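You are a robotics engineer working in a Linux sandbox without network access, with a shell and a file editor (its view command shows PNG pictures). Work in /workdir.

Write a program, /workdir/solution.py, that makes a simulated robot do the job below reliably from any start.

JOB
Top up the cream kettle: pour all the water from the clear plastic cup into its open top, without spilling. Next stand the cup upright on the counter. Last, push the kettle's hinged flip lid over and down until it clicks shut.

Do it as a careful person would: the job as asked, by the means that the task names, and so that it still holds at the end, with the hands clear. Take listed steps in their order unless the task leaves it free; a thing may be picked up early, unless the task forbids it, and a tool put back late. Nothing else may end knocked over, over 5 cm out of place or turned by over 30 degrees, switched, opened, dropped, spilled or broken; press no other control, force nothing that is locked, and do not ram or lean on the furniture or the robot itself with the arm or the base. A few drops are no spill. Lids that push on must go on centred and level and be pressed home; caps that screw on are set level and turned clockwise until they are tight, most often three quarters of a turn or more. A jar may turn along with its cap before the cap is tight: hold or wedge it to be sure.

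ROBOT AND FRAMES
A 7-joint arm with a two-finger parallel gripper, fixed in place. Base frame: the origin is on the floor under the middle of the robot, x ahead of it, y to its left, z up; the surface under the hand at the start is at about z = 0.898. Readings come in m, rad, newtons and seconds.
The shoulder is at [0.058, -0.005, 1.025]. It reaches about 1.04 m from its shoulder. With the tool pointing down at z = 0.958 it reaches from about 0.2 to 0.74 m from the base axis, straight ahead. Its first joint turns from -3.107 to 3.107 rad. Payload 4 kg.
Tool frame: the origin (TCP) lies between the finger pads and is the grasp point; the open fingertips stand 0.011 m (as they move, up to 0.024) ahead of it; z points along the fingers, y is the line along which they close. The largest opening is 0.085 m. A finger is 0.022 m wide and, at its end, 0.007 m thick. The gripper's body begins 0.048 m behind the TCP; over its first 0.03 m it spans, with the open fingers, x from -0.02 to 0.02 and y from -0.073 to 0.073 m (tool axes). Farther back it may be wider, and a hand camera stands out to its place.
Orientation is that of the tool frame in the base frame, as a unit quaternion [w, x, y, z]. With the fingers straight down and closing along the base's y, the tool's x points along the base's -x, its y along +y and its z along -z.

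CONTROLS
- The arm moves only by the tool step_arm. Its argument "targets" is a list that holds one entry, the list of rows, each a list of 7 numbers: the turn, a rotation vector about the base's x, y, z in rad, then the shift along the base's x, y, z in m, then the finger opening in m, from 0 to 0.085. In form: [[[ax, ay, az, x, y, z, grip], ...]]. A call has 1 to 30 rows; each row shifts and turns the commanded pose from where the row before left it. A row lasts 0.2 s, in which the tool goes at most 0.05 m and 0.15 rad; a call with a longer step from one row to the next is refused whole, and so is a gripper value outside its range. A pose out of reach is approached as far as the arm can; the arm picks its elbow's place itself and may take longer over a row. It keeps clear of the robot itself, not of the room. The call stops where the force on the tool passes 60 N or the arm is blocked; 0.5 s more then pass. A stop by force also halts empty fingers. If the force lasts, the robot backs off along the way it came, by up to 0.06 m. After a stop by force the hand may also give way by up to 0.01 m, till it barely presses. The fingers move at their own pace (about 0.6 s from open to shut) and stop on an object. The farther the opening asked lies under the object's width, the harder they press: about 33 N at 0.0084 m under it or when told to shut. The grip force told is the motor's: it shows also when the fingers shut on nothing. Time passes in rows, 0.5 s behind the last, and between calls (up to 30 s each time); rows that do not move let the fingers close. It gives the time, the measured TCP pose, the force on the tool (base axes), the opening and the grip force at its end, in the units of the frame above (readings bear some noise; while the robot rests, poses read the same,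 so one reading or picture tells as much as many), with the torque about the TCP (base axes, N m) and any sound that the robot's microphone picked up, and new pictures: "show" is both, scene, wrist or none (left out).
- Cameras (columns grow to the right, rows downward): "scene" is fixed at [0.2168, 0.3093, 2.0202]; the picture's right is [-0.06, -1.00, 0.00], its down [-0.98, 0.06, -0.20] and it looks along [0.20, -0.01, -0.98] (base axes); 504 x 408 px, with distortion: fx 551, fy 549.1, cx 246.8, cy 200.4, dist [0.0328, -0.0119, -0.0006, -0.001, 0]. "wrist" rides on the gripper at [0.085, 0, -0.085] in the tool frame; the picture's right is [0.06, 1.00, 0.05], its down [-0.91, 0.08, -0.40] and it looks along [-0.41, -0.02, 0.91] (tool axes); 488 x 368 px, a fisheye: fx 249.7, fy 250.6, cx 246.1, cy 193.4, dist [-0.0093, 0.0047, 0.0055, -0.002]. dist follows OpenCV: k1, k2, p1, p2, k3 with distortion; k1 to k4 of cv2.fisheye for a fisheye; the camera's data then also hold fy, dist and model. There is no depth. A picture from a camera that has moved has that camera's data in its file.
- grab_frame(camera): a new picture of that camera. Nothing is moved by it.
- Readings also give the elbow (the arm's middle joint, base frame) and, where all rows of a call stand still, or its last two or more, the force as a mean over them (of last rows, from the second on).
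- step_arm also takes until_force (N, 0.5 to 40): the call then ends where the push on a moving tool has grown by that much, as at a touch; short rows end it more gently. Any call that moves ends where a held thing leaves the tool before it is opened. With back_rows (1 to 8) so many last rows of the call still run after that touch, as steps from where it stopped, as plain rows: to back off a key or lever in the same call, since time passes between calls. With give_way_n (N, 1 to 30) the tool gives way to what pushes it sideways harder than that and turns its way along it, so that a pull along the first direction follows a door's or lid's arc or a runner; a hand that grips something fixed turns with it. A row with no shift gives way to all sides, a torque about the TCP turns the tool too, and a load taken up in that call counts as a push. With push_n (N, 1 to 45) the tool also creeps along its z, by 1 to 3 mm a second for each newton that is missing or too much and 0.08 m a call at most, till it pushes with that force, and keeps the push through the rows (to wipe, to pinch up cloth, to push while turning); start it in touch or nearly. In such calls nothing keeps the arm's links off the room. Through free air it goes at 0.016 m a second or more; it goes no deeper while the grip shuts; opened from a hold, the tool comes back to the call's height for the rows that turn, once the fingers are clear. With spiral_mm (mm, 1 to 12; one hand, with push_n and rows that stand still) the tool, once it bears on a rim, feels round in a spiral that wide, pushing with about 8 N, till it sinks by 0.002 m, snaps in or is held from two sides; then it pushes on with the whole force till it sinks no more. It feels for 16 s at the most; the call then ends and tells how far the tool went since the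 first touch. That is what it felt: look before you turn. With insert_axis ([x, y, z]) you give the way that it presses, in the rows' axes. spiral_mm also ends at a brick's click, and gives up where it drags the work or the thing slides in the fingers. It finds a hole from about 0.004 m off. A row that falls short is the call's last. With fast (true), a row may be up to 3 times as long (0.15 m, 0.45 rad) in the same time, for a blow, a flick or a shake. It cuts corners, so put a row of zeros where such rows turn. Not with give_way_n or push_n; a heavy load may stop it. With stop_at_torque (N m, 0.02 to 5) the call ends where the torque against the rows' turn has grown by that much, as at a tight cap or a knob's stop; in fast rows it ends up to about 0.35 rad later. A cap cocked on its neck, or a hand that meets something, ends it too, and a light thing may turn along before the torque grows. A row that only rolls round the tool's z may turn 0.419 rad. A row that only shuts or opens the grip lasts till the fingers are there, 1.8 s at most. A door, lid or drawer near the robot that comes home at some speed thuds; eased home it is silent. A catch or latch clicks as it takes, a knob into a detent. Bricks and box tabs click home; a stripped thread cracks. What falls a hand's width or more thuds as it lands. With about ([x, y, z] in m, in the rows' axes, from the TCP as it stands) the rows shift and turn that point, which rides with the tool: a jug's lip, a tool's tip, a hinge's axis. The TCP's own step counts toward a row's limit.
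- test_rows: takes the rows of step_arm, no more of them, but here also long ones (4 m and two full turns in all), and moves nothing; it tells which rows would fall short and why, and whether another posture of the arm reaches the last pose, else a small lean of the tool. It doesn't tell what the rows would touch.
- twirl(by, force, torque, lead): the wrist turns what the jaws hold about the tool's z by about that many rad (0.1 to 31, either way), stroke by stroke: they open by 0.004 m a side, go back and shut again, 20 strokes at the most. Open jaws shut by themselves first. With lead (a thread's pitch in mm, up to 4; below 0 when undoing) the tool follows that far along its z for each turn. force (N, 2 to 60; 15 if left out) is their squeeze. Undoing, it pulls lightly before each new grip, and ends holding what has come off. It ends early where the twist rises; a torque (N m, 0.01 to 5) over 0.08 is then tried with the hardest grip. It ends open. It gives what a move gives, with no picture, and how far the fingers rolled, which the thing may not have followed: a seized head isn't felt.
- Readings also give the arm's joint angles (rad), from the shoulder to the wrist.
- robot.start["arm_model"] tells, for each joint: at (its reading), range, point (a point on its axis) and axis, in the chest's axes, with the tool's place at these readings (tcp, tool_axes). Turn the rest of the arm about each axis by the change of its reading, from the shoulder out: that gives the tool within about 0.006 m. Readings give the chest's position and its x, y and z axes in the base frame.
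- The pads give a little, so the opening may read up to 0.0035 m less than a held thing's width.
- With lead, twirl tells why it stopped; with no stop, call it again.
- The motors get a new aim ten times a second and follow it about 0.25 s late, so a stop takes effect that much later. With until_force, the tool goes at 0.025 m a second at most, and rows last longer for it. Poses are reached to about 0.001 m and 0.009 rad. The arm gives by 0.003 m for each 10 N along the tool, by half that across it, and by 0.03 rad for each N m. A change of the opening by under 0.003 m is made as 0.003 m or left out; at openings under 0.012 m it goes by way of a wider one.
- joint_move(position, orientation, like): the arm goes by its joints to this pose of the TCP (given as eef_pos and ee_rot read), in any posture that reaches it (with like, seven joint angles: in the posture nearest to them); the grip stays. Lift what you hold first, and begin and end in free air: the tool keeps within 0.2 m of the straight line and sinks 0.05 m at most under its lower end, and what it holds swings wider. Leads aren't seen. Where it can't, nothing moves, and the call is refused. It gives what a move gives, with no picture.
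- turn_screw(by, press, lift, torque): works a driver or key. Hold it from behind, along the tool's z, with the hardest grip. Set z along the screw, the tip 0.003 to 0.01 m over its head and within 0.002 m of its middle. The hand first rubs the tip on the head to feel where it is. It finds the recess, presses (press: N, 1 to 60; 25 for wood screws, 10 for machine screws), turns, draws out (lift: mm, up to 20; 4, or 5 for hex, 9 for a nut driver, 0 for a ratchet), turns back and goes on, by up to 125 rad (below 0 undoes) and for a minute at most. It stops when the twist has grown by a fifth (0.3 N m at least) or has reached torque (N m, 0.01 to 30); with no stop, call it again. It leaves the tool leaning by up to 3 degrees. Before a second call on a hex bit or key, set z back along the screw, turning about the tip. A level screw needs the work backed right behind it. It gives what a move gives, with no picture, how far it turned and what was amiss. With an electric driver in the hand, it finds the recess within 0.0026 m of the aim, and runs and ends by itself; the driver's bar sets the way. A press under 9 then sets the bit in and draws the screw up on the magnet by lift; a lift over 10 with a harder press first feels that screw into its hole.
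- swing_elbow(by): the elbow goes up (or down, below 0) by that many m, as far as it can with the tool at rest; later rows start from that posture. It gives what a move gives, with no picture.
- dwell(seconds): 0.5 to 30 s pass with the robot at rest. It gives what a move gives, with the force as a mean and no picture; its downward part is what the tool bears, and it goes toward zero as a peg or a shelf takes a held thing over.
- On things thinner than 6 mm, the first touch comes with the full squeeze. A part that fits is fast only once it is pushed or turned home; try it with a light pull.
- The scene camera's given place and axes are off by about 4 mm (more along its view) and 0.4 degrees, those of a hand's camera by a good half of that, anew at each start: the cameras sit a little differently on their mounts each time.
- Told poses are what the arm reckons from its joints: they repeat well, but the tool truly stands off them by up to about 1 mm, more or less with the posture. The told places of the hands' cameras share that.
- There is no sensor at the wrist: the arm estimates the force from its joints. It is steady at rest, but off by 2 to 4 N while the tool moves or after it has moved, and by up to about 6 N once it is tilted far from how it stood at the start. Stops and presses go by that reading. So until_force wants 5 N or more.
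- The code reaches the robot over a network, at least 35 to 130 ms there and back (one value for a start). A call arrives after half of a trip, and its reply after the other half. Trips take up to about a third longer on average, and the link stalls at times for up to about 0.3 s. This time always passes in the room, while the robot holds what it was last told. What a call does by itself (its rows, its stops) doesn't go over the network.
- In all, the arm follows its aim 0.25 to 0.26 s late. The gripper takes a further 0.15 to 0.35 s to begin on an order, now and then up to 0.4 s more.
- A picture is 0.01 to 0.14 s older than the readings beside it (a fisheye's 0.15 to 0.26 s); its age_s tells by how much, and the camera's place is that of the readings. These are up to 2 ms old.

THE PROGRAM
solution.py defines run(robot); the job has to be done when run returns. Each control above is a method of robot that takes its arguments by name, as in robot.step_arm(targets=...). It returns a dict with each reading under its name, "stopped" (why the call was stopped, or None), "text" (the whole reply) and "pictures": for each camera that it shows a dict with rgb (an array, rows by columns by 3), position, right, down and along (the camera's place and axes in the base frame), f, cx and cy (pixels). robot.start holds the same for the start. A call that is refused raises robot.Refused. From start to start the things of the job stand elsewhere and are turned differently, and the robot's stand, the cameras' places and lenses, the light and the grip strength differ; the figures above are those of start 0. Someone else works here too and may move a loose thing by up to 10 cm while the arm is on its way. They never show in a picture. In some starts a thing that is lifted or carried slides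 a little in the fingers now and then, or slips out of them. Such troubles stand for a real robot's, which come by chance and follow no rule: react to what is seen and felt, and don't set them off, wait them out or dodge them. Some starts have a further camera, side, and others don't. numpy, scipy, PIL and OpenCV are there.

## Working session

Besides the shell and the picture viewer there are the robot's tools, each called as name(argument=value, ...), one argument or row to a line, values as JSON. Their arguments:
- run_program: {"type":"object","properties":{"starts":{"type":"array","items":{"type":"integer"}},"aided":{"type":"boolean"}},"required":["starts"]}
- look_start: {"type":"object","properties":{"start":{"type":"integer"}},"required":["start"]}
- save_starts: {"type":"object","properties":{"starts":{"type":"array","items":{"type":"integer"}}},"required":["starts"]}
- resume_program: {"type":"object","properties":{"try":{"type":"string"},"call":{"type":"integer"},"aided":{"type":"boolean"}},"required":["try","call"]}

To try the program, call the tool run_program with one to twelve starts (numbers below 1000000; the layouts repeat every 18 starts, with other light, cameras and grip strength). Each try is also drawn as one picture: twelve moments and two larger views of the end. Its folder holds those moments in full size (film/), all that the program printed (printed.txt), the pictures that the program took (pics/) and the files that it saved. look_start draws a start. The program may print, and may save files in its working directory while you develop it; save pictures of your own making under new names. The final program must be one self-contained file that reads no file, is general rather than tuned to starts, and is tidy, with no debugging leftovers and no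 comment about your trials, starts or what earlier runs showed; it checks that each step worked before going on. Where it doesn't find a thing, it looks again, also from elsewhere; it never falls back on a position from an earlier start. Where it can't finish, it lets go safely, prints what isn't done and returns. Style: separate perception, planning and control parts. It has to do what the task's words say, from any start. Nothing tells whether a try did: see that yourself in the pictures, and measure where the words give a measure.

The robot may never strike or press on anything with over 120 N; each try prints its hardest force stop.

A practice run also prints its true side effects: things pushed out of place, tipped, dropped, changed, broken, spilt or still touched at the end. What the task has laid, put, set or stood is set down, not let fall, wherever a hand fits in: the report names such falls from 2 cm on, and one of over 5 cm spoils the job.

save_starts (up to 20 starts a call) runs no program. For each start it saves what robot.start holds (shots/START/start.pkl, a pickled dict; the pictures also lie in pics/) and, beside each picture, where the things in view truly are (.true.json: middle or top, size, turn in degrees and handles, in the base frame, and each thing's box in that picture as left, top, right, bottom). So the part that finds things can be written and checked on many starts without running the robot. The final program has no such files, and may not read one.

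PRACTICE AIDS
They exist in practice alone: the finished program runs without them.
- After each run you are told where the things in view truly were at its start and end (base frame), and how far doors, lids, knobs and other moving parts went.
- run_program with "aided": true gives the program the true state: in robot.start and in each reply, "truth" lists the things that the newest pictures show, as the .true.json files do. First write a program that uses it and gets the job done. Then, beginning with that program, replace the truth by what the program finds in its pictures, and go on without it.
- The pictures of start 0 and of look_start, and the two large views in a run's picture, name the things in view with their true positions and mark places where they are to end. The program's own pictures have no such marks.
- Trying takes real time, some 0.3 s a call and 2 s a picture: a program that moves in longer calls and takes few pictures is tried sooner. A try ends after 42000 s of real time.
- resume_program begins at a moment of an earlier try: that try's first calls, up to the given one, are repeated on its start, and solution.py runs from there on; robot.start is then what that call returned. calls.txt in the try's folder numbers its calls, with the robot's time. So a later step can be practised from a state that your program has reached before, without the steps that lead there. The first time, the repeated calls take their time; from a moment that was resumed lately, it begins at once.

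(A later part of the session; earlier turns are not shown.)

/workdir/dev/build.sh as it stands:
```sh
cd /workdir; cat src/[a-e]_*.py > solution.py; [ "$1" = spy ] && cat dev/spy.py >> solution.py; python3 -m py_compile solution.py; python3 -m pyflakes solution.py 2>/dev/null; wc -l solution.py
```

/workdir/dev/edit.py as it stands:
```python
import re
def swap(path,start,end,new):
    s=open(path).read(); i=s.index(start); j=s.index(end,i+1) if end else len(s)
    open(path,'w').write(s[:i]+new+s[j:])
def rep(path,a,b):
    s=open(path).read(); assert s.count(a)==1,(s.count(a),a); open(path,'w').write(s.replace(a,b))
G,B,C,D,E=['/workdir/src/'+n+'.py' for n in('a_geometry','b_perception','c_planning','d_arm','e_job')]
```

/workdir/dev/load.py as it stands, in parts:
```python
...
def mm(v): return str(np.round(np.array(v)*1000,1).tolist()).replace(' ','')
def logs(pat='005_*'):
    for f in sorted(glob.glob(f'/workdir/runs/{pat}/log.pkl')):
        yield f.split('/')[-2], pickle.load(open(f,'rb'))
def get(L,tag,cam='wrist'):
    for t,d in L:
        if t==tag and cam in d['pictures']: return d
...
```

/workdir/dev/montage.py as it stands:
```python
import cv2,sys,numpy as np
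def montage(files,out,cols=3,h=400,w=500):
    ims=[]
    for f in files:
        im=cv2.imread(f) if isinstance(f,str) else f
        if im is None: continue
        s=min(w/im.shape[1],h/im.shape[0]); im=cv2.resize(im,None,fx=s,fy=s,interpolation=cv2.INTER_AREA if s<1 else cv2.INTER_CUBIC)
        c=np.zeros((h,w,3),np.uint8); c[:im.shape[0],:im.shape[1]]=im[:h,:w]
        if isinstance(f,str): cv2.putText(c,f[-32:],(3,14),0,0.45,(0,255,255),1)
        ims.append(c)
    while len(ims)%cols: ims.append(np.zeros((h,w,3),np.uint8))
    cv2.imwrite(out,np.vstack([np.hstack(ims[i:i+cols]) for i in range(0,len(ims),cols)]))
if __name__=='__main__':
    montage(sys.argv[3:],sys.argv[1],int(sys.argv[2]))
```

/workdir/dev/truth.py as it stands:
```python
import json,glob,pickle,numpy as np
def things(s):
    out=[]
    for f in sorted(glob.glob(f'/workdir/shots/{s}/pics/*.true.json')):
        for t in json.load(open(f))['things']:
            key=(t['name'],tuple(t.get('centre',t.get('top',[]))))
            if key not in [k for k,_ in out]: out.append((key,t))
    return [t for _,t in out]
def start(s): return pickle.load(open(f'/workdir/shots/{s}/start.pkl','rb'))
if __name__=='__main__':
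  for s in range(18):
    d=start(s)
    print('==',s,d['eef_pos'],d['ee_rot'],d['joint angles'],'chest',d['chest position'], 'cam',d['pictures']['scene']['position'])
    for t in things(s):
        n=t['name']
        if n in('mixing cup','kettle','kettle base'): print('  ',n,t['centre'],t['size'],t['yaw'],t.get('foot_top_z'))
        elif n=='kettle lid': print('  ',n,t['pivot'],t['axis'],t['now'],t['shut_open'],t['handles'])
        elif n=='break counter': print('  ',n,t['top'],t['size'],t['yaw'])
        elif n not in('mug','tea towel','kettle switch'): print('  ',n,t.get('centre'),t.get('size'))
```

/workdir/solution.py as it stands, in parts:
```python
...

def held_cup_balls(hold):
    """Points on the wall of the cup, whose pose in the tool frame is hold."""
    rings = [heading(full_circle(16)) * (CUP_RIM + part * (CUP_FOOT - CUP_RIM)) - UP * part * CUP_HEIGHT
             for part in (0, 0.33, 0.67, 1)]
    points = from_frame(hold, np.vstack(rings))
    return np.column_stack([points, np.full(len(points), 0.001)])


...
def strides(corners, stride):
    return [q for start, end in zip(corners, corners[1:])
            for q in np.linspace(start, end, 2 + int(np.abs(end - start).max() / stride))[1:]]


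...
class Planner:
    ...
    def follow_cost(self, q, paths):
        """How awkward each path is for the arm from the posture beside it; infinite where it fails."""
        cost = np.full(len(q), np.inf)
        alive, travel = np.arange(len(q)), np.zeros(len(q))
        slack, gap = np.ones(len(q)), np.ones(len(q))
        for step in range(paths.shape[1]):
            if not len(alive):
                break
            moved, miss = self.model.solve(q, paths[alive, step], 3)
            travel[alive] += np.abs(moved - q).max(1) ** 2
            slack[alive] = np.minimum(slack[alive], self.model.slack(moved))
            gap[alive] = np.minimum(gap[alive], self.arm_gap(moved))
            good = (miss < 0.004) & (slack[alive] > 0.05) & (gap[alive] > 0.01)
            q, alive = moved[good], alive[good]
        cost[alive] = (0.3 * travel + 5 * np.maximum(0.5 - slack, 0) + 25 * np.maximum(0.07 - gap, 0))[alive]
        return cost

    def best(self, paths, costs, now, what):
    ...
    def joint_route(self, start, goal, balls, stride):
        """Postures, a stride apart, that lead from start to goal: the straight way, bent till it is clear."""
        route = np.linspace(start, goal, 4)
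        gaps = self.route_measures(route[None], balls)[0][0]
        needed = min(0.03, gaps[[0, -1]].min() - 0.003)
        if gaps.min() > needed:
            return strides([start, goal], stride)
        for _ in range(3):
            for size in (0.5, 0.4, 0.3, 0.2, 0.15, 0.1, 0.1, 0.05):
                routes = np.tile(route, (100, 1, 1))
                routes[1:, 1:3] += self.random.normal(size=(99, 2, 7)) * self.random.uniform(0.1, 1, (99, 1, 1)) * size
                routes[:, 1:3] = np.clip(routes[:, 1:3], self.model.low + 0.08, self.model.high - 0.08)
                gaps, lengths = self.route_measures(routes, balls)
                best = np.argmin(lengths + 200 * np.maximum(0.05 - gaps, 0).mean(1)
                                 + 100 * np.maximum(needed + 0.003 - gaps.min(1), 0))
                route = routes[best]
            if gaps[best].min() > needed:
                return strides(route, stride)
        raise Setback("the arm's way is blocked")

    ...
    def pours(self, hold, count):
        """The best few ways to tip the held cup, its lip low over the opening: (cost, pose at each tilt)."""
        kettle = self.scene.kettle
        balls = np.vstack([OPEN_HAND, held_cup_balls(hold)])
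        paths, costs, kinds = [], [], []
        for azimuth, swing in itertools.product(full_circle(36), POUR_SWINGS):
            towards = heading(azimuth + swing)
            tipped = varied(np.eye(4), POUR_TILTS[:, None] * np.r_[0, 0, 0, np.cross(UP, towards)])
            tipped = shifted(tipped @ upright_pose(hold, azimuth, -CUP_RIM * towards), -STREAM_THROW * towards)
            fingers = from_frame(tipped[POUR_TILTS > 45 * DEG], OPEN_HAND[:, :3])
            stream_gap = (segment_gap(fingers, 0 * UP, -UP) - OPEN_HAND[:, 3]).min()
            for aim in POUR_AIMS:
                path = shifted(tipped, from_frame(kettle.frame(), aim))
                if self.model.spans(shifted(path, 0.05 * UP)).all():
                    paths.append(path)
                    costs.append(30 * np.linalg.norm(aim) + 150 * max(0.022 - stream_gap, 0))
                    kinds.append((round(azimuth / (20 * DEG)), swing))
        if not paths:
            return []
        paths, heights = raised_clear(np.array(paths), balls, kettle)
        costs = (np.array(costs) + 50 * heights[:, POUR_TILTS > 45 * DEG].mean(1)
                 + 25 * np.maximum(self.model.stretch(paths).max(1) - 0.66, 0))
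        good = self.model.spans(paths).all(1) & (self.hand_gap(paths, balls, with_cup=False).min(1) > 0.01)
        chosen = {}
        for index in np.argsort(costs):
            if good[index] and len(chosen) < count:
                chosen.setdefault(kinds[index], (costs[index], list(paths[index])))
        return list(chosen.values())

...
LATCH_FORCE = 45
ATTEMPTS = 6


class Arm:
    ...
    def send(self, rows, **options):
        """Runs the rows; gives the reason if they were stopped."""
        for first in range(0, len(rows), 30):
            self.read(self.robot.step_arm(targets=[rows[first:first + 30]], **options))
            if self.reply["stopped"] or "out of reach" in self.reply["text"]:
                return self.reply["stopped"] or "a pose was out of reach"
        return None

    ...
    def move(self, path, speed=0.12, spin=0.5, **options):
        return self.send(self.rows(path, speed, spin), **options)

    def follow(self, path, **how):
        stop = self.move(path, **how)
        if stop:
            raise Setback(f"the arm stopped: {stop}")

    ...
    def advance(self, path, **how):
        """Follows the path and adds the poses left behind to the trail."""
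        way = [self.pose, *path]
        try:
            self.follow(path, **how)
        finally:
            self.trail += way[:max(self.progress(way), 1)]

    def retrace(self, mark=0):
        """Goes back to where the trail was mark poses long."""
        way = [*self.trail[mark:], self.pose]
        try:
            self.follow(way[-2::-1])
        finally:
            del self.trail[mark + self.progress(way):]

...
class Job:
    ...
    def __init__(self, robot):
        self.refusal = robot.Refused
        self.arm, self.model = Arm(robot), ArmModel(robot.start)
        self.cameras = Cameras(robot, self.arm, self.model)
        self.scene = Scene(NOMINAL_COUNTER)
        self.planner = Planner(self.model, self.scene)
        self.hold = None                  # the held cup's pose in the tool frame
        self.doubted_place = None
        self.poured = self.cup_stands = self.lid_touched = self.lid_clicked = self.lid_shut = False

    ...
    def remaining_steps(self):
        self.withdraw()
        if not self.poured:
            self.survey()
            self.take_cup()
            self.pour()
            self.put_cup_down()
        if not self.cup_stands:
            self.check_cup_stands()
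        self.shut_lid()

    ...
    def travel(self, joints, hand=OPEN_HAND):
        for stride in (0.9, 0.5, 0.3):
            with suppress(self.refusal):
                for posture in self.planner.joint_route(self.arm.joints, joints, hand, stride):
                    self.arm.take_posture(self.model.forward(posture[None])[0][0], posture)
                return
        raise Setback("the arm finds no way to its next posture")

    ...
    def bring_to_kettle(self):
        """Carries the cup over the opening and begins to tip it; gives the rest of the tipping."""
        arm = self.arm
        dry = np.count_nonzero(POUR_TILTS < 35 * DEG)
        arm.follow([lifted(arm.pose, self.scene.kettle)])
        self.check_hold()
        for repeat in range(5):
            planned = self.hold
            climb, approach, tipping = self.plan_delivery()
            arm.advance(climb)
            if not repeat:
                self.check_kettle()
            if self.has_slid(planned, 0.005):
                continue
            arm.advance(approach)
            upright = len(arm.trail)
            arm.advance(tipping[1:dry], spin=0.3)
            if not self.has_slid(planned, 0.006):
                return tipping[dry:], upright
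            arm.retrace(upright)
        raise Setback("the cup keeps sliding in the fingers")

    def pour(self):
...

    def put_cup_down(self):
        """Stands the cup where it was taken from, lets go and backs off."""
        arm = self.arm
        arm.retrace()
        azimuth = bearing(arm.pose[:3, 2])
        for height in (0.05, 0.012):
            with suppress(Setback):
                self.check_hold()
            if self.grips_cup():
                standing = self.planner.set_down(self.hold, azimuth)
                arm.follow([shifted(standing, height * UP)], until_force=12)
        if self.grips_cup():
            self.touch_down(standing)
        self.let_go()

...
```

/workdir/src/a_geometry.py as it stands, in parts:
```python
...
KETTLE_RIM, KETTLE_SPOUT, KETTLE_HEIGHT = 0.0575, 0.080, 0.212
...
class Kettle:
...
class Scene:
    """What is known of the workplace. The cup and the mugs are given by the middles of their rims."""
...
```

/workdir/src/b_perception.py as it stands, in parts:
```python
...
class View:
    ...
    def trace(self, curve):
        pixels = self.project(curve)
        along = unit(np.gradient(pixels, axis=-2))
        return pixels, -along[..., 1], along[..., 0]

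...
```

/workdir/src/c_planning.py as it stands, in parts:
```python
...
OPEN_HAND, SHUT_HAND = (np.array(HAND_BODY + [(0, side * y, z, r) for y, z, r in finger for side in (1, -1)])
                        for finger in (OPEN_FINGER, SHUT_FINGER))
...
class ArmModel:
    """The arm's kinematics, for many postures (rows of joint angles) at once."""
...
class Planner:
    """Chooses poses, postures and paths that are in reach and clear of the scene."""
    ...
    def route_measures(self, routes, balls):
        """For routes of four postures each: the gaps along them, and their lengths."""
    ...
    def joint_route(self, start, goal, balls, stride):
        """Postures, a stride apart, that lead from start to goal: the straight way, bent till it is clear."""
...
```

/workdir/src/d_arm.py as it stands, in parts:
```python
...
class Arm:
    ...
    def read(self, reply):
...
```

View /workdir/runs/013_start2021/film.png

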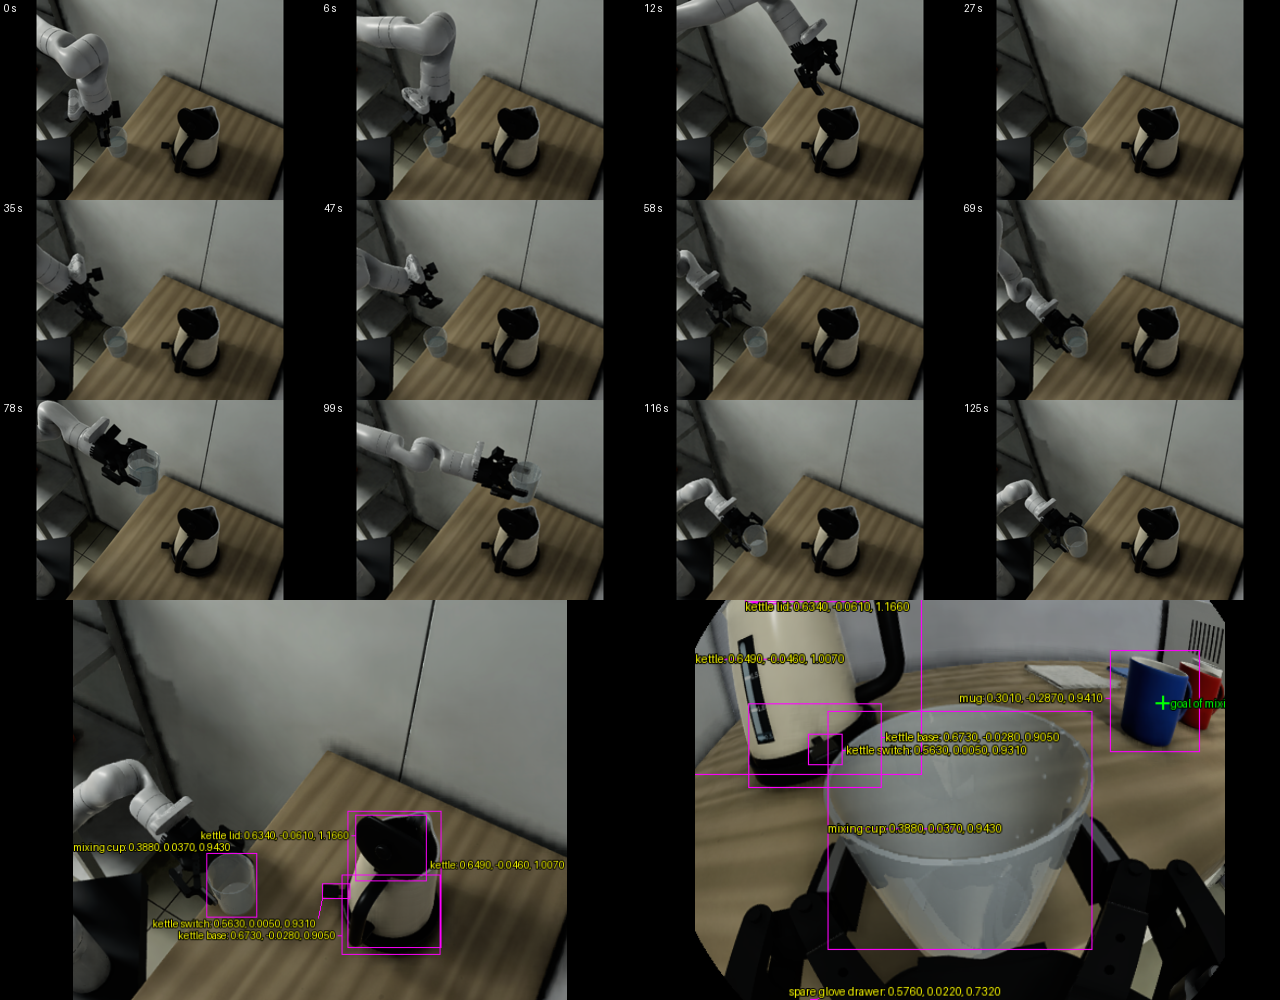

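```bash
cd /workdir/dev && cat > drift.py <<'EOF'
from load import *
import re
for f in sorted(glob.glob('/workdir/runs/%s/trace.txt'%sys.argv[1])):
    T=[l for l in open(f).read().split('\n') if ' q [' in l and 'q []' not in l]
    Q=lambda l:np.array(eval(re.search(r' q (\[.*?\])',l)[1]))
    S=lambda t:[Q(l) for l in T if l.split()[1]==t]
    if not S('let_go') or not S('bring_to_kettle') or not S('pour'): continue
    b=S('bring_to_kettle'); p=S('pour')
    print(f.split('/')[-2],'grasp',S('take_cup')[-1],'drift',S('let_go')[0]-S('take_cup')[-1],'q6',[float(q[5]) for q in (b[1],b[-2],b[-1],p[0],p[-1])])
EOF
python3 drift.py '0[01][2379]_*'; for s in 2018 2024; do echo == $s; grep -v PIC ../runs/013_start$s/trace.txt | awk '{print $1,$2,$3,$4,$5,$12}' | tail -32 | grep -v press_lid ; done
```

```text
007_start11 grasp [ 1.36  0.73 -0.22  2.39 -1.87 -1.54 -0.02] drift [ 0.03  0.11  0.03  0.    0.01  0.02 -0.09] q6 [-1.63, -1.29, -1.23, -1.22, -1.29]
007_start12 grasp [ 1.37  0.71 -0.14  2.33 -1.83 -1.5   0.08] drift [ 0.02  0.05  0.03  0.    0.01 -0.02 -0.04] q6 [-1.55, -1.16, -1.03, -0.64, -1.16]
007_start14 grasp [ 1.46  0.77 -0.22  2.31 -1.63 -1.55  0.07] drift [ 0.01  0.05  0.01 -0.01  0.01 -0.01 -0.05] q6 [-1.52, -1.39, -1.31, -1.28, -1.38]
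007_start16 grasp [ 0.96  0.77 -0.7   2.21 -1.01 -1.5   0.51] drift [ 0.02  0.03  0.04  0.01  0.05 -0.02 -0.05] q6 [-1.09, -1.2, -0.98, -0.61, -1.2]
007_start17 grasp [ 1.37  0.71 -0.22  2.31 -1.89 -1.57  0.08] drift [ 0.01  0.05  0.    0.    0.01  0.01 -0.04] q6 [-1.61, -1.27, -1.1, -0.59, -1.28]
007_start9 grasp [ 1.26  0.72 -0.21  2.34 -2.11 -1.56  0.01] drift [ 0.    0.06  0.02  0.    0.02  0.03 -0.05] q6 [-1.83, -1.45, -1.26, -0.7, -1.45]
009_start17 grasp [ 1.36  0.71 -0.23  2.32 -1.88 -1.58  0.07] drift [ 0.01 -0.02  0.01  0.    0.    0.03  0.03] q6 [-1.6, -1.26, -1.09, -0.54, -1.24]
009_start9 grasp [ 1.27  0.73 -0.2   2.34 -2.11 -1.55  0.  ] drift [-0.01  0.05 -0.02  0.    0.01  0.   -0.06] q6 [-1.83, -1.44, -1.28, -0.23, -1.44]
012_start141 grasp [ 0.26  0.93 -0.96  2.2   1.2  -0.52  0.04] drift [ 0.04  0.02  0.06  0.01 -0.04 -0.05  0.08] q6 [-0.84, -0.26, -0.5, -0.7, -0.27]
013_start2016 grasp [ 1.29  0.67 -0.49  2.31 -2.01 -1.63  0.07] drift [ 0.    0.07 -0.01  0.    0.02 -0.03 -0.07] q6 [-1.72, -1.31, -1.07, -0.21, -1.34]
013_start2017 grasp [ 1.29  0.77 -0.22  2.33 -1.44 -1.54  0.07] drift [ 0.01  0.07  0.02  0.    0.01 -0.03 -0.06] q6 [-1.38, -1.32, -1.17, -0.26, -1.32]
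013_start2018 grasp [ 1.17  0.74 -0.2   2.29 -2.01 -1.57  0.05] drift [-0.02  0.   -0.02  0.01  0.01  0.04 -0.01] q6 [-1.78, -1.43, -1.28, -0.71, -1.43]
013_start2019 grasp [ 1.32  0.74 -0.26  2.29 -1.17 -1.51  0.18] drift [ 0.02  0.06  0.03  0.01  0.02 -0.02 -0.06] q6 [-1.15, -1.3, -1.23, -1.3, -1.3]
013_start2020 grasp [ 1.02  0.58 -0.75  2.35 -1.83 -1.59  0.22] drift [ 0.01  0.07  0.    0.02  0.02 -0.03 -0.05] q6 [-1.63, -1.5, -1.24, -0.14, -1.5]
013_start2021 grasp [ 1.26  0.74  0.2   2.35 -2.02 -1.3   0.11] drift [ 0.64  1.36  1.86  0.02  1.04  2.31 -0.61] q6 [-1.45, -0.65, -0.47, -0.3, -0.08]
013_start2022 grasp [ 1.42  0.74 -0.22  2.37 -1.75 -1.54  0.02] drift [ 0.01  0.05  0.01  0.    0.01  0.   -0.06] q6 [-1.52, -1.26, -1.19, -1.23, -1.26]
013_start2023 grasp [ 1.34  0.73 -0.22  2.26 -2.02 -1.6   0.08] drift [ 0.    0.06  0.    0.    0.01  0.04 -0.05] q6 [-1.76, -1.43, -1.28, -0.26, -1.43]
013_start2024 grasp [ 1.23  0.65 -0.23  2.29 -2.11 -1.5   0.12] drift [ 0.01  0.15  0.    0.    0.03  0.03 -0.15] q6 [-1.83, -1.46, -1.24, -0.17, -1.46]
013_start2025 grasp [ 1.27  0.73 -0.19  2.35 -2.1  -1.55 -0.  ] drift [-0.02  0.07 -0.01  0.    0.02  0.06 -0.07] q6 [-1.82, -1.44, -1.25, -0.26, -1.45]
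013_start2026 grasp [ 0.65  0.78 -0.3   2.21 -1.57 -1.61  0.18] drift [ 0.01  0.02  0.01  0.    0.    0.05 -0.04] q6 [-1.52, -1.27, -1.03, -0.29, -1.27]
013_start2027 grasp [ 1.37  0.73 -0.22  2.39 -1.88 -1.54 -0.01] drift [ 0.01  0.07  0.02  0.01  0.02  0.02 -0.09] q6 [-1.63, -1.29, -1.21, -1.3, -1.28]
== 2018
51 grips_cup step_ 93.8 [0.5623,0.4616,1.2285] [1.06,0.65,-0.25,1.17,-1.6,-1.43,1.34]
53 put_cup_down step_ 100.5 [0.3758,0.1185,1.1058] [1.1,0.36,-0.27,2.19,-2.01,-1.74,0.51]
54 put_cup_down step_ 101.3 [0.3711,0.1096,1.0913] [1.12,0.39,-0.26,2.23,-2.03,-1.73,0.43]
56 put_cup_down step_ 105.3 [0.3718,0.1113,1.0104] [1.13,0.59,-0.25,2.28,-2.03,-1.6,0.2]
58 put_cup_down step_ 107.5 [0.3716,0.1118,0.9729] [1.14,0.7,-0.23,2.3,-2.01,-1.55,0.08]
59 touch_down step_ 110.3 [0.371,0.1124,0.9611] [1.15,0.74,-0.22,2.3,-2.0,-1.53,0.04]
60 let_go step_ 111.7 [0.371,0.1124,0.9611] [1.15,0.74,-0.22,2.3,-2.0,-1.53,0.04]
61 let_go step_ 113.9 [0.3177,0.1575,0.9612] [1.29,0.76,-0.28,2.18,-2.17,-1.63,0.07]
62 let_go step_ 115.6 [0.317,0.1568,1.0616] [1.26,0.49,-0.31,2.13,-2.19,-1.78,0.34]
64 inspect_kettle joint 120.8 [0.4811,0.2113,1.1495] [1.07,0.21,-0.09,2.17,-1.55,-1.3,-0.02]
65 inspect_kettle joint 123.4 [0.5461,0.194,1.2702] [0.81,-0.06,0.09,2.22,-0.89,-0.81,-0.4]
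66 inspect_kettle joint 126.6 [0.5407,0.369,1.3645] [0.85,-0.04,0.19,1.73,-0.36,0.01,-0.36]
67 inspect_kettle joint 129.7 [0.5561,0.2744,1.4007] [0.77,-0.0,0.19,1.24,0.18,0.84,-0.34]
68 inspect_kettle joint 132.4 [0.478,0.4022,1.2572] [1.28,0.44,0.44,0.83,0.35,1.52,-0.94]
72 shut_lid step_ 135.9 [0.4783,0.4021,1.2572] [1.28,0.44,0.44,0.83,0.35,1.52,-0.94]
73 shut_lid joint 138.4 [0.4186,0.418,1.2939] [1.07,0.29,-0.0,0.88,0.38,1.51,-0.66]
74 shut_lid joint 140.3 [0.4098,0.2922,1.2105] [0.71,0.1,-0.25,1.34,0.38,1.4,-0.76]
75 shut_lid joint 141.9 [0.4795,0.3247,1.2084] [0.39,0.14,-0.47,1.38,0.35,1.09,-0.52]
76 shut_lid step_ 147.9 [0.544,0.4349,1.1516] [0.61,0.46,-0.42,1.14,0.56,1.08,-0.69]
86 shut_lid step_ 156.6 [0.5437,0.4351,1.2546] [0.66,0.5,-0.44,0.73,0.55,1.42,-0.55]
87 shut_lid joint 159.1 [0.4647,0.4292,1.3613] [0.82,0.3,-0.43,0.83,0.71,1.41,-0.94]
88 shut_lid joint 160.7 [0.4355,0.3911,1.292] [0.88,0.25,-0.46,1.16,0.92,1.44,-1.26]
89 shut_lid joint 162.2 [0.4434,0.4059,1.2306] [1.04,0.35,-0.33,1.25,1.02,1.46,-1.49]
== 2024
54 pour step_ 96.2 [0.535,0.4671,1.1922] [1.09,0.65,-0.27,1.22,-1.65,-1.46,1.31]
55 pour dwell 98.8 [0.5351,0.4669,1.1926] [1.09,0.65,-0.27,1.22,-1.65,-1.46,1.31]
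57 put_cup_down step_ 105.7 [0.443,0.3003,1.3103] [1.12,0.31,-0.27,1.35,-1.81,-1.77,1.42]
58 put_cup_down step_ 109.8 [0.3407,0.1208,1.0836] [1.15,0.32,-0.3,2.18,-2.15,-1.7,0.5]
59 grips_cup step_ 111.2 [0.3408,0.1206,1.0836] [1.15,0.32,-0.3,2.18,-2.15,-1.7,0.5]
61 put_cup_down step_ 116.2 [0.3397,0.1215,0.9773] [1.21,0.63,-0.27,2.29,-2.12,-1.54,0.13]
63 put_cup_down step_ 118.6 [0.3391,0.1218,0.9391] [1.23,0.76,-0.24,2.29,-2.09,-1.49,0.01]
64 touch_down step_ 121.5 [0.339,0.1215,0.9268] [1.24,0.8,-0.23,2.29,-2.08,-1.47,-0.03]
65 let_go step_ 123.2 [0.339,0.1215,0.9268] [1.24,0.8,-0.23,2.29,-2.08,-1.47,-0.03]
66 let_go step_ 125.3 [0.2849,0.1666,0.9268] [1.37,0.82,-0.29,2.16,-2.25,-1.57,0.0]
67 let_go step_ 127.2 [0.2854,0.1659,1.0265] [1.34,0.55,-0.33,2.13,-2.28,-1.74,0.25]
69 inspect_kettle joint 133.2 [0.4544,0.2451,1.1646] [1.16,0.36,-0.15,2.14,-1.53,-1.6,0.01]
70 inspect_kettle joint 136.2 [0.5083,0.2746,1.3519] [0.96,0.18,-0.02,2.16,-0.78,-1.45,-0.2]
71 inspect_kettle joint 139.6 [0.5307,0.5006,1.3606] [1.17,0.24,0.28,1.74,-0.47,-0.59,-0.34]
72 inspect_kettle joint 143.0 [0.5078,0.5786,1.3416] [1.26,0.3,0.44,1.31,-0.11,0.26,-0.5]
73 inspect_kettle joint 146.2 [0.5026,0.4762,1.3527] [1.42,0.36,0.68,0.9,0.16,1.09,-0.58]
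74 inspect_kettle joint 148.6 [0.4818,0.415,1.2492] [1.29,0.57,0.44,0.69,0.44,1.65,-1.12]
78 shut_lid step_ 152.4 [0.4818,0.4152,1.2494] [1.29,0.57,0.44,0.68,0.44,1.65,-1.12]
79 shut_lid joint 154.8 [0.4293,0.4024,1.3143] [1.17,0.29,0.16,0.84,0.4,1.54,-0.78]
80 shut_lid joint 157.1 [0.4162,0.2664,1.2268] [0.64,0.02,-0.12,1.36,0.17,1.34,-0.48]
81 shut_lid joint 158.9 [0.4868,0.3176,1.2013] [0.28,0.12,-0.44,1.43,0.14,1.0,-0.15]
82 shut_lid step_ 164.9 [0.5283,0.4384,1.1439] [0.56,0.4,-0.4,1.24,0.4,0.96,-0.44]
89 shut_lid step_ 171.6 [0.5281,0.4388,1.2562] [0.62,0.44,-0.4,0.82,0.38,1.33,-0.33]
90 shut_lid joint 174.9 [0.4783,0.3708,1.3652] [0.35,0.17,-0.85,1.12,0.82,1.23,-1.01]
91 shut_lid joint 177.3 [0.4698,0.3582,1.2798] [0.65,0.25,-0.74,1.4,1.22,1.41,-1.57]
92 shut_lid joint 179.1 [0.4267,0.3805,1.2013] [0.54,0.31,-1.02,1.78,1.5,1.41,-1.9]
```

```bash
cd /workdir/dev && cat > route.py <<'EOF'
from load import *
for name,L in logs(sys.argv[1]):
    d=get(L,'check_cup_stands0'); g=get(L,'inspect_kettle1')
    if d is None or g is None: continue
    sc=Scene(d['kettle'][0][2]-KETTLE_HEIGHT,Kettle(*d['kettle']),d['cup'],d['mugs']); M=ArmModel(L[0][1]); P=Planner(M,sc)
    gaps=P.route_measures(np.linspace(d['q'],g['q'],4)[None],OPEN_HAND)[0][0]
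    res=[]
    for k in range(5):
        t=time.time()
        try:
            r=P.joint_route(d['q'],g['q'],OPEN_HAND,9); 
            R=np.array([d['q']]+r) if len(r)==3 else np.linspace(d['q'],g['q'],4)
            res.append('%.0f(%.1fs)'%(1000*P.route_measures(R[None],OPEN_HAND)[0][0].min(),time.time()-t))
        except Setback: res.append('X')
    print(name,mm(gaps[[0,1,2,-3,-2,-1]]),'min %.0f'%(1000*gaps.min()),res,len(d['mugs']))
EOF
OMP_NUM_THREADS=1 python3 route.py '013_*'; grep -v PIC ../runs/013_start2018/trace.txt | awk '{print $1,$2,$3,$4,$5,$12}' | head -22;  grep -v PIC ../runs/013_start2024/trace.txt | awk '{print $1,$2,$3,$4,$5,$12}' | head -24
```

```text
013_start2016 [36.7,39.7,35.0,65.7,45.4,40.6] min -210 ['33(1.2s)', '33(0.6s)', '37(0.6s)', '33(0.6s)', '33(0.6s)'] 3
013_start2017 [48.5,41.4,30.3,48.0,33.1,39.2] min -162 ['39(1.2s)', '39(0.6s)', '39(0.6s)', '38(0.6s)', '34(0.6s)'] 2
013_start2018 [51.4,42.8,34.7,33.4,26.1,35.9] min -143 ['36(0.6s)', 'X', '34(1.1s)', '34(0.5s)', '33(0.6s)'] 3
013_start2019 [35.0,39.0,35.0,39.5,30.3,36.7] min -126 ['35(0.6s)', '33(0.6s)', '35(0.6s)', '35(0.6s)', '33(0.6s)'] 3
013_start2020 [26.4,34.8,39.4,65.8,46.0,46.3] min -182 ['26(0.5s)', '26(0.6s)', '26(0.6s)', '26(0.6s)', '26(0.6s)'] 3
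013_start2022 [22.2,26.1,29.4,65.6,44.6,40.7] min -188 ['22(0.6s)', '22(0.6s)', '22(0.6s)', '22(0.6s)', '22(0.6s)'] 2
013_start2023 [39.2,29.6,20.1,50.5,33.8,37.2] min -202 ['34(0.6s)', '33(0.6s)', '32(0.6s)', '33(0.6s)', '34(0.6s)'] 3
013_start2024 [41.5,28.7,22.1,39.0,29.2,36.1] min -185 ['31(0.6s)', '30(1.1s)', 'X', '33(0.6s)', 'X'] 3
013_start2025 [47.1,28.7,32.9,65.7,65.7,65.4] min -177 ['39(0.6s)', '32(0.6s)', 'X', '32(0.6s)', '31(0.6s)'] 2
013_start2026 [53.7,38.2,35.9,39.6,32.4,40.1] min -70 ['35(0.6s)', '39(0.6s)', '35(0.6s)', '33(0.6s)', '38(0.6s)'] 3
013_start2027 [33.5,34.2,28.3,65.6,47.6,45.9] min -208 ['33(0.6s)', '33(0.6s)', '33(0.6s)', '33(0.6s)', '33(0.6s)'] 2
1 survey step_ 1.0 [0.3728,0.018,1.1292] [1.85,-0.44,1.25,1.62,0.41,1.66,2.55]
5 survey step_ 2.4 [0.3727,0.0176,1.1777] [1.87,-0.41,1.24,1.46,0.39,1.8,2.58]
6 inspect_kettle joint 7.0 [0.3783,0.0456,1.2126] [1.64,-0.36,1.05,1.43,0.3,1.7,1.87]
7 inspect_kettle joint 10.2 [0.4085,0.1258,1.2964] [1.44,-0.11,0.79,1.19,0.3,1.69,1.01]
8 inspect_kettle joint 13.3 [0.457,0.2285,1.3131] [1.08,0.16,0.42,0.94,0.28,1.68,0.19]
9 inspect_kettle joint 15.7 [0.4727,0.3075,1.2926] [1.15,0.28,0.37,0.91,0.35,1.59,-0.37]
10 inspect_kettle joint 18.0 [0.4768,0.3903,1.2653] [1.22,0.39,0.34,0.87,0.4,1.51,-0.92]
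14 locate_cup joint 25.6 [0.3316,0.0881,1.1924] [0.65,-0.36,0.19,1.74,0.12,1.37,-0.12]
18 take_cup joint 36.9 [0.3685,0.2698,1.2112] [0.74,-0.28,0.16,1.84,-0.25,0.85,-0.03]
19 take_cup joint 39.2 [0.4012,0.3692,1.2547] [0.9,-0.21,0.17,1.96,-0.6,0.31,0.03]
20 take_cup joint 41.8 [0.4025,0.4095,1.2521] [0.87,-0.12,-0.14,2.1,-0.9,-0.3,0.24]
21 take_cup joint 44.4 [0.3978,0.3507,1.2185] [0.94,-0.03,-0.36,2.26,-1.19,-0.96,0.45]
22 take_cup joint 46.5 [0.4069,0.2624,1.1054] [1.1,0.26,-0.34,2.2,-1.69,-1.4,0.38]
23 take_cup joint 48.7 [0.3172,0.1581,1.0622] [1.27,0.54,-0.31,2.13,-2.19,-1.82,0.31]
25 take_cup step_ 51.5 [0.3184,0.157,1.0117] [1.29,0.67,-0.28,2.16,-2.19,-1.73,0.17]
27 take_cup step_ 54.3 [0.3186,0.1564,0.9598] [1.31,0.81,-0.26,2.17,-2.17,-1.65,0.03]
29 take_cup step_ 56.3 [0.3457,0.1355,0.9611] [1.24,0.79,-0.23,2.23,-2.1,-1.6,0.04]
31 take_cup step_ 58.2 [0.3719,0.1111,0.9603] [1.17,0.78,-0.2,2.29,-2.01,-1.55,0.01]
33 take_cup step_ 60.1 [0.3719,0.1112,0.9603] [1.17,0.79,-0.2,2.29,-2.0,-1.56,0.0]
34 take_cup step_ 61.1 [0.372,0.1115,0.975] [1.17,0.74,-0.2,2.29,-2.01,-1.57,0.05]
35 grips_cup step_ 62.5 [0.3721,0.1115,0.9755] [1.17,0.74,-0.2,2.29,-2.01,-1.57,0.05]
37 bring_to_kettle step_ 64.3 [0.3718,0.111,1.0905] [1.14,0.4,-0.23,2.22,-2.03,-1.72,0.44]
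1 survey step_ 1.0 [0.3717,0.0242,1.129] [1.25,0.63,2.1,1.62,-0.56,1.83,-2.36]
5 survey step_ 2.7 [0.372,0.0246,1.1778] [1.27,0.54,2.08,1.46,-0.5,1.92,-2.46]
6 inspect_kettle joint 6.5 [0.4071,0.1156,1.1957] [1.4,0.46,1.66,1.23,-0.32,1.87,-2.22]
7 inspect_kettle joint 9.3 [0.4393,0.2817,1.2842] [1.4,0.35,0.91,0.85,0.08,1.76,-1.64]
8 inspect_kettle joint 11.7 [0.4786,0.4142,1.2471] [1.3,0.55,0.43,0.74,0.45,1.61,-1.12]
12 locate_cup joint 19.5 [0.4838,0.2597,1.3066] [1.1,0.18,0.39,1.0,0.34,1.52,-0.81]
13 locate_cup joint 21.5 [0.4652,0.1547,1.2727] [0.78,-0.07,0.25,1.35,0.24,1.34,-0.43]
14 locate_cup joint 23.5 [0.319,0.0917,1.1809] [0.66,-0.44,0.18,1.84,0.11,1.28,-0.08]
18 take_cup joint 34.5 [0.3502,0.3837,1.2337] [0.84,-0.21,0.06,1.9,-0.48,0.52,0.02]
19 take_cup joint 37.5 [0.3999,0.4788,1.2323] [0.94,0.02,-0.13,1.97,-1.07,-0.26,0.11]
20 take_cup joint 40.5 [0.4119,0.3758,1.0905] [1.15,0.25,-0.22,2.03,-1.69,-1.02,0.23]
21 take_cup joint 43.5 [0.2855,0.1662,1.0541] [1.33,0.47,-0.32,2.1,-2.29,-1.78,0.34]
23 take_cup step_ 46.3 [0.2867,0.1654,1.002] [1.34,0.6,-0.31,2.14,-2.28,-1.68,0.21]
25 take_cup step_ 49.1 [0.2859,0.1659,0.9525] [1.36,0.73,-0.29,2.16,-2.26,-1.59,0.09]
27 take_cup step_ 51.1 [0.313,0.1428,0.9508] [1.3,0.72,-0.26,2.23,-2.19,-1.53,0.06]
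29 take_cup step_ 53.2 [0.3406,0.1205,0.9517] [1.23,0.7,-0.22,2.3,-2.1,-1.48,0.07]
31 take_cup step_ 54.8 [0.3403,0.1208,0.952] [1.23,0.69,-0.22,2.3,-2.1,-1.48,0.07]
32 take_cup step_ 55.8 [0.3403,0.1208,0.9669] [1.23,0.65,-0.23,2.29,-2.11,-1.5,0.12]
33 grips_cup step_ 57.3 [0.3405,0.1207,0.9672] [1.23,0.65,-0.23,2.29,-2.11,-1.5,0.12]
35 bring_to_kettle step_ 59.1 [0.3403,0.121,1.0829] [1.19,0.32,-0.26,2.19,-2.15,-1.69,0.5]
37 plan_delivery test_ None None []
38 bring_to_kettle step_ 64.0 [0.4191,0.2591,1.311] [1.13,0.25,-0.26,1.44,-1.84,-1.83,1.38]
42 bring_to_kettle step_ 68.4 [0.5355,0.4674,1.1917] [1.08,0.65,-0.28,1.21,-1.67,-1.45,1.33]
43 bring_to_kettle step_ 71.1 [0.53,0.4805,1.1832] [0.95,0.54,-0.38,1.24,-1.86,-1.24,1.04]
```

```bash
cd /workdir/dev && cat > e2.py <<'EOF'
from edit import *
swap(C,'''        route = np.linspace(start, goal, 4)
''','''            for size in (0.5''','''        straight = np.linspace(start, goal, 4)
        gaps = self.route_measures(straight[None], balls)[0][0]
        at_ends = gaps[[0, -1]].min() - 0.003
        if gaps.min() > min(0.03, at_ends):
            return strides([start, goal], stride)
        for needed in np.minimum(np.linspace(0.03, 0.016, 8), at_ends):
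            route = straight
''')
rep(C,'''        slack, gap = np.ones(len(q)), np.ones(len(q))
''','''        slack, gap, wrist_bend = np.ones((3, len(q)))
''')
rep(C,'''            good = (miss < 0.004)''','''            wrist_bend[alive] = np.minimum(wrist_bend[alive], np.abs(moved[:, 5]))
            good = (miss < 0.004)''')
rep(C,'''        cost[alive] = (0.3 * travel + 5 * np.maximum(0.5 - slack, 0) + 25 * np.maximum(0.07 - gap, 0))[alive]
''','''        cost[alive] = (0.3 * travel + 5 * np.maximum(0.5 - slack, 0) + 25 * np.maximum(0.07 - gap, 0)
                       + 2 * np.maximum(0.4 - wrist_bend, 0))[alive]
''')
rep(D,'''ATTEMPTS = 6
''','''ATTEMPTS = 6
OUT_OF_REACH = "out of reach"
''')
rep(D,'''            if self.reply["stopped"] or "out of reach" in self.reply["text"]:
                return self.reply["stopped"] or "a pose was out of reach"
''','''            if self.reply["stopped"] or OUT_OF_REACH in self.reply["text"]:
                return self.reply["stopped"] or OUT_OF_REACH
''')
rep(D,'''        stop = self.move(path, **how)
        if stop:
''','''        """As move, but a stop is a setback. An arm that is in its own way raises its elbow for the next try."""
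        stop = self.move(path, **how)
        if stop == OUT_OF_REACH:
            self.read(self.robot.swing_elbow(by=0.3))
        if stop:
''')
rep(E,'''        self.doubted_place = None
''','''        self.crest = None                 # the trail's length and the arm's posture at the top of the carry
        self.doubted_place = None
''')
rep(E,'''            arm.advance(climb)
''','''            arm.advance(climb)
            self.crest = len(arm.trail), arm.joints
''')
rep(E,'''            self.pour()
''','''            self.pour()
            self.leave_kettle()
''')
rep(E,'''    def put_cup_down(self):''','''    def leave_kettle(self):
        """Takes the emptied cup up and away. An arm whose elbow has wandered returns to the posture it came in."""
        mark, posture = self.crest
        self.arm.retrace(mark)
        if np.abs(self.arm.joints - posture).max() > 0.5:
            self.travel(posture, hand_with_cup(self.hold))

    def put_cup_down(self):''')
swap(C,'def held_cup_balls(hold):','    rings =','''def hand_with_cup(hold):
    """The hand's balls, and small ones on the wall of the cup, whose pose in the tool frame is hold."""
''')
rep(C,'return np.column_stack([points, np.full(len(points), 0.001)])','return np.vstack([OPEN_HAND, np.column_stack([points, np.full(len(points), 0.001)])])')
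s=open(C).read().replace('np.vstack([OPEN_HAND, held_cup_balls(hold)])','hand_with_cup(hold)'); open(C,'w').write(s)
EOF
python3 e2.py && grep -n held_cup_balls ../src/* *.py; OMP_NUM_THREADS=1 python3 route.py '013_*'; 
# test build: without the wrist-bend preference so that the drift happens again
sh build.sh spy; sed -i 's/+ 2 \* np.maximum(0.4 - wrist_bend/+ 0 * np.maximum(0.4 - wrist_bend/' ../solution.py
```

```text
e2.py:57:swap(C,'def held_cup_balls(hold):','    rings =','''def hand_with_cup(hold):
e2.py:61:s=open(C).read().replace('np.vstack([OPEN_HAND, held_cup_balls(hold)])','hand_with_cup(hold)'); open(C,'w').write(s)
013_start2016 [36.7,39.7,35.0,65.7,45.4,40.6] min -210 ['34(1.3s)', '33(0.6s)', '37(0.7s)', '33(0.7s)', '33(0.7s)'] 3
013_start2017 [48.5,41.4,30.3,48.0,33.1,39.2] min -162 ['32(1.2s)', '39(0.6s)', '39(0.6s)', '38(0.6s)', '34(0.6s)'] 2
013_start2018 [51.4,42.8,34.7,33.4,26.1,35.9] min -143 ['36(0.6s)', '33(1.7s)', '36(1.2s)', '34(0.6s)', '33(0.6s)'] 3
013_start2019 [35.0,39.0,35.0,39.5,30.3,36.7] min -126 ['35(0.6s)', '33(0.7s)', '35(0.6s)', '35(0.6s)', '33(0.6s)'] 3
013_start2020 [26.4,34.8,39.4,65.8,46.0,46.3] min -182 ['26(0.6s)', '26(0.6s)', '26(0.6s)', '26(0.6s)', '26(0.6s)'] 3
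013_start2022 [22.2,26.1,29.4,65.6,44.6,40.7] min -188 ['22(0.5s)', '22(0.5s)', '22(0.5s)', '22(0.6s)', '22(0.6s)'] 2
013_start2023 [39.2,29.6,20.1,50.5,33.8,37.2] min -202 ['34(0.6s)', '33(0.6s)', '32(0.6s)', '33(0.6s)', '34(0.6s)'] 3
013_start2024 [41.5,28.7,22.1,39.0,29.2,36.1] min -185 ['31(0.6s)', '28(1.7s)', '29(1.7s)', '25(2.9s)', '33(1.7s)'] 3
013_start2025 [47.1,28.7,32.9,65.7,65.7,65.4] min -177 ['39(0.6s)', '32(0.6s)', '39(1.1s)', '33(0.6s)', '32(0.5s)'] 2
013_start2026 [53.7,38.2,35.9,39.6,32.4,40.1] min -70 ['35(0.6s)', '39(0.6s)', '35(0.6s)', '33(0.6s)', '38(0.6s)'] 3
013_start2027 [33.5,34.2,28.3,65.6,47.6,45.9] min -208 ['33(0.6s)', '33(0.6s)', '33(0.5s)', '33(0.6s)', '33(0.5s)'] 2
1347 solution.py
```

run_program(
  starts=[2021],
)

```text
start 2021: the program ran to its end; ended at 179 s after 102 calls; force stops 0; side effects: none; picture: runs/014_start2021/film.png
truly, at the start (base frame, m): mixing cup middle [0.387, 0.036, 0.943], turned -109.0 degrees; kettle middle [0.649, -0.045, 1.007], turned -134.0 degrees; break counter top [0.279, -0.487, 0.893], turned -130.0 degrees; kettle lid middle [0.634, -0.062, 1.166], turned to 81.9 degrees (shut 0.0, open 82.0); kettle switch middle [0.563, 0.005, 0.931], turned to 0.0 degrees (shut 0.0, open 14.0); mug middle [0.301, -0.287, 0.941], turned -139.0 degrees; kettle base middle [0.673, -0.028, 0.905], turned -139.0 degrees
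truly, at the end (base frame, m): mixing cup middle [0.388, 0.036, 0.943], turned -108.0 degrees; kettle middle [0.649, -0.046, 1.007], turned -135.0 degrees; break counter top [0.279, -0.487, 0.893], turned -130.0 degrees; kettle lid middle [0.669, -0.026, 1.108], turned to -0.0 degrees (shut 0.0, open 82.0); kettle switch middle [0.564, 0.005, 0.931], turned to 0.0 degrees (shut 0.0, open 14.0); kettle base middle [0.673, -0.028, 0.905], turned -139.0 degrees
truly, parts that move: kettle lid turns from 0 (shut) to 82 (open) degrees: 81.9 at the start, -0 to 81.9 on the way, -0 at the end; kettle switch turns from 0 (shut) to 14 (open) degrees: 0 at the start, 0 to 0 on the way, 0 at the end; spare glove drawer slides from 0 (shut) to 376 (open) mm: 0 at the start, 0 to 0 on the way, 0 at the end
undone []
```

```bash
cd /workdir/dev; grep -v PIC ../runs/014_start2021/trace.txt | cut -c1-150 | sed -n '/plan_delivery/,/inspect_kettle/p'; python3 review.py 013 | cut -c1-200; grep -n "wrist_bend" ../solution.py ../src/c_planning.py
```

```text
48 plan_delivery test_ None None f None g None None q []  {'every row is in reach': ''}
49 bring_to_kettle step_ 76.2 [0.5044,0.0345,1.3149] f [-0.3,-1.0,-2.2] g 0.0799 24.7 q [1.12,-0.02,0.29,1.84,-1.71,-1.45,1.32]  
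53 bring_to_kettle step_ 80.6 [0.6797,0.0355,1.2385] f [1.7,-0.8,-3.2] g 0.0799 24.2 q [0.87,0.22,0.57,1.87,-1.31,-0.65,0.97]  
54 bring_to_kettle step_ 83.2 [0.6801,0.0497,1.2405] f [2.2,0.0,-1.7] g 0.0799 24.7 q [0.81,0.14,0.54,1.83,-1.47,-0.47,0.7]  
56 pour step_ 88.7 [0.6782,0.0187,1.243] f [0.5,1.4,-2.4] g 0.0799 23.6 q [-0.76,0.15,-0.76,1.93,0.5,-0.29,-2.29]  
57 pour dwell 92.3 [0.6781,0.019,1.2433] f [0.5,1.6,-2.4] g 0.0799 24.1 q [-0.76,0.15,-0.76,1.93,0.5,-0.29,-2.29]  {'mean force': [0.5,1.56,-2.4]}
58 pour step_ 97.7 [0.6802,0.0351,1.2383] f [1.3,-1.4,-1.6] g 0.0799 23.9 q [1.43,0.6,1.6,1.88,-0.77,-0.08,0.13]  
59 pour dwell 100.2 [0.6805,0.0353,1.2384] f [0.6,-1.9,-0.8] g 0.0799 23.7 q [1.43,0.6,1.6,1.88,-0.77,-0.08,0.13]  {'mean force': [0.57,-1.82,-0.91]}
61 leave_kettle step_ 104.1 [0.5037,0.0345,1.3147] f [0.8,-2.6,-1.4] g 0.0799 24.1 q [1.7,1.07,2.38,1.86,-0.64,0.67,-0.13]  
62 leave_kettle joint 107.0 [0.6761,0.0805,1.2593] f [0.6,-0.7,-1.3] g 0.0799 23.4 q [1.51,0.71,1.68,1.85,-0.85,-0.04,0.21]  
63 leave_kettle joint 109.8 [0.6635,0.0842,1.278] f [0.9,-0.7,-2.1] g 0.0799 23.4 q [1.3,0.34,0.96,1.85,-1.35,-0.76,0.84]  
64 leave_kettle joint 112.6 [0.5043,0.0346,1.3155] f [0.5,-1.3,-0.7] g 0.0799 23.1 q [1.19,-0.02,0.36,1.84,-1.71,-1.45,1.32]  
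65 put_cup_down step_ 116.2 [0.3864,0.0377,1.0858] f [1.1,-1.1,-0.1] g 0.0799 23.9 q [1.21,0.36,0.11,2.28,-2.03,-1.57,0.46]  
67 put_cup_down step_ 120.3 [0.3881,0.0369,1.0031] f [0.9,-0.6,0.0] g 0.0799 23.5 q [1.2,0.64,0.11,2.35,-2.01,-1.42,0.17]  
69 put_cup_down step_ 122.5 [0.387,0.0367,0.9657] f [0.4,-1.5,1.2] g 0.0799 23.4 q [1.21,0.75,0.13,2.35,-2.01,-1.34,0.06]  
70 touch_down step_ 125.1 [0.3873,0.0367,0.9544] f [2.1,-1.4,2.7] g 0.0799 23.6 q [1.21,0.79,0.13,2.35,-2.0,-1.32,0.03] stopped in row 10: the force o
71 let_go step_ 126.5 [0.3873,0.0367,0.9545] f [2.1,-1.5,2.6] g 0.0851 0.0 q [1.21,0.79,0.13,2.35,-2.0,-1.32,0.03]  {'mean force': [2.1,-1.48,2.63]}
72 let_go step_ 128.6 [0.3422,0.0913,0.9544] f [-0.8,-2.8,-0.6] g 0.0851 0.2 q [1.35,0.8,0.05,2.24,-2.2,-1.44,0.1]  
73 let_go step_ 130.4 [0.3421,0.0898,1.0549] f [0.1,-1.7,-0.3] g 0.0851 0.0 q [1.34,0.51,0.05,2.21,-2.2,-1.63,0.36]  
75 inspect_kettle joint 133.6 [0.4758,0.1009,1.1079] f [0.1,-1.0,0.5] g 0.0851 0.0 q [1.12,0.3,0.12,2.33,-1.58,-1.37,-0.13]  
013_start2016 pics 19 slide [2.0,0.5,1.3] grip 45 press 0 2 5 9 9! 12 maxf 5 take_cup [] []
013_start2017 pics 19 slide [0.7,0.8,1.0] grip 45 press 6 6! 9 12 14 maxf 4 pour [] []
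013_start2018 pics 19 slide [14.5,0.9,2.7] grip 32 press 1 3 6 10 13 15 18 21 22! maxf 11 bring_to_kettle [] []
013_start2019 pics 19 slide [2.3,0.9,1.2] grip 26 press 6 10 12 14 17 19! maxf 10 shut_lid [] []
013_start2020 pics 19 slide [0.5,0.5,0.6] grip 36 press -1 0 4 7 10 13 16 15! maxf 5 bring_to_kettle [] []
013_start2021 pics 18 slide [0.8,1.1,1.3] grip 25 press  maxf 5 withdraw [] []
013_start2022 pics 19 slide [0.8,0.9,1.1] grip 44 press 2 2 2 3! 6 10 13 maxf 5 inspect_kettle [] []
013_start2023 pics 19 slide [3.0,0.5,1.5] grip 33 press -1 -1 2 4 5! 8 maxf 8 bring_to_kettle [] []
013_start2024 pics 21 slide [25.5,0.8,3.1] grip 44 press 2 4 7 8! 10 13 maxf 4 bring_to_kettle [] []
013_start2025 pics 21 slide [10.8,0.8,4.5] grip 25 press 1 2! 3 6 8 12 maxf 6 inspect_kettle [] []
013_start2026 pics 22 slide [9.1,0.8,2.6] grip 48 press 0 1 3 6 8 12 15 15! maxf 5 put_cup_down [] []
013_start2027 pics 19 slide [6.4,0.9,1.4] grip 50 press 1 3 6 6! 10 14 maxf 6 let_go [] []
../solution.py:713:        slack, gap, wrist_bend = np.ones((3, len(q)))
../solution.py:721:            wrist_bend[alive] = np.minimum(wrist_bend[alive], np.abs(moved[:, 5]))
../solution.py:725:                       + 0 * np.maximum(0.4 - wrist_bend, 0))[alive]
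../src/c_planning.py:243:        slack, gap, wrist_bend = np.ones((3, len(q)))
../src/c_planning.py:251:            wrist_bend[alive] = np.minimum(wrist_bend[alive], np.abs(moved[:, 5]))
../src/c_planning.py:255:                       + 2 * np.maximum(0.4 - wrist_bend, 0))[alive]
```

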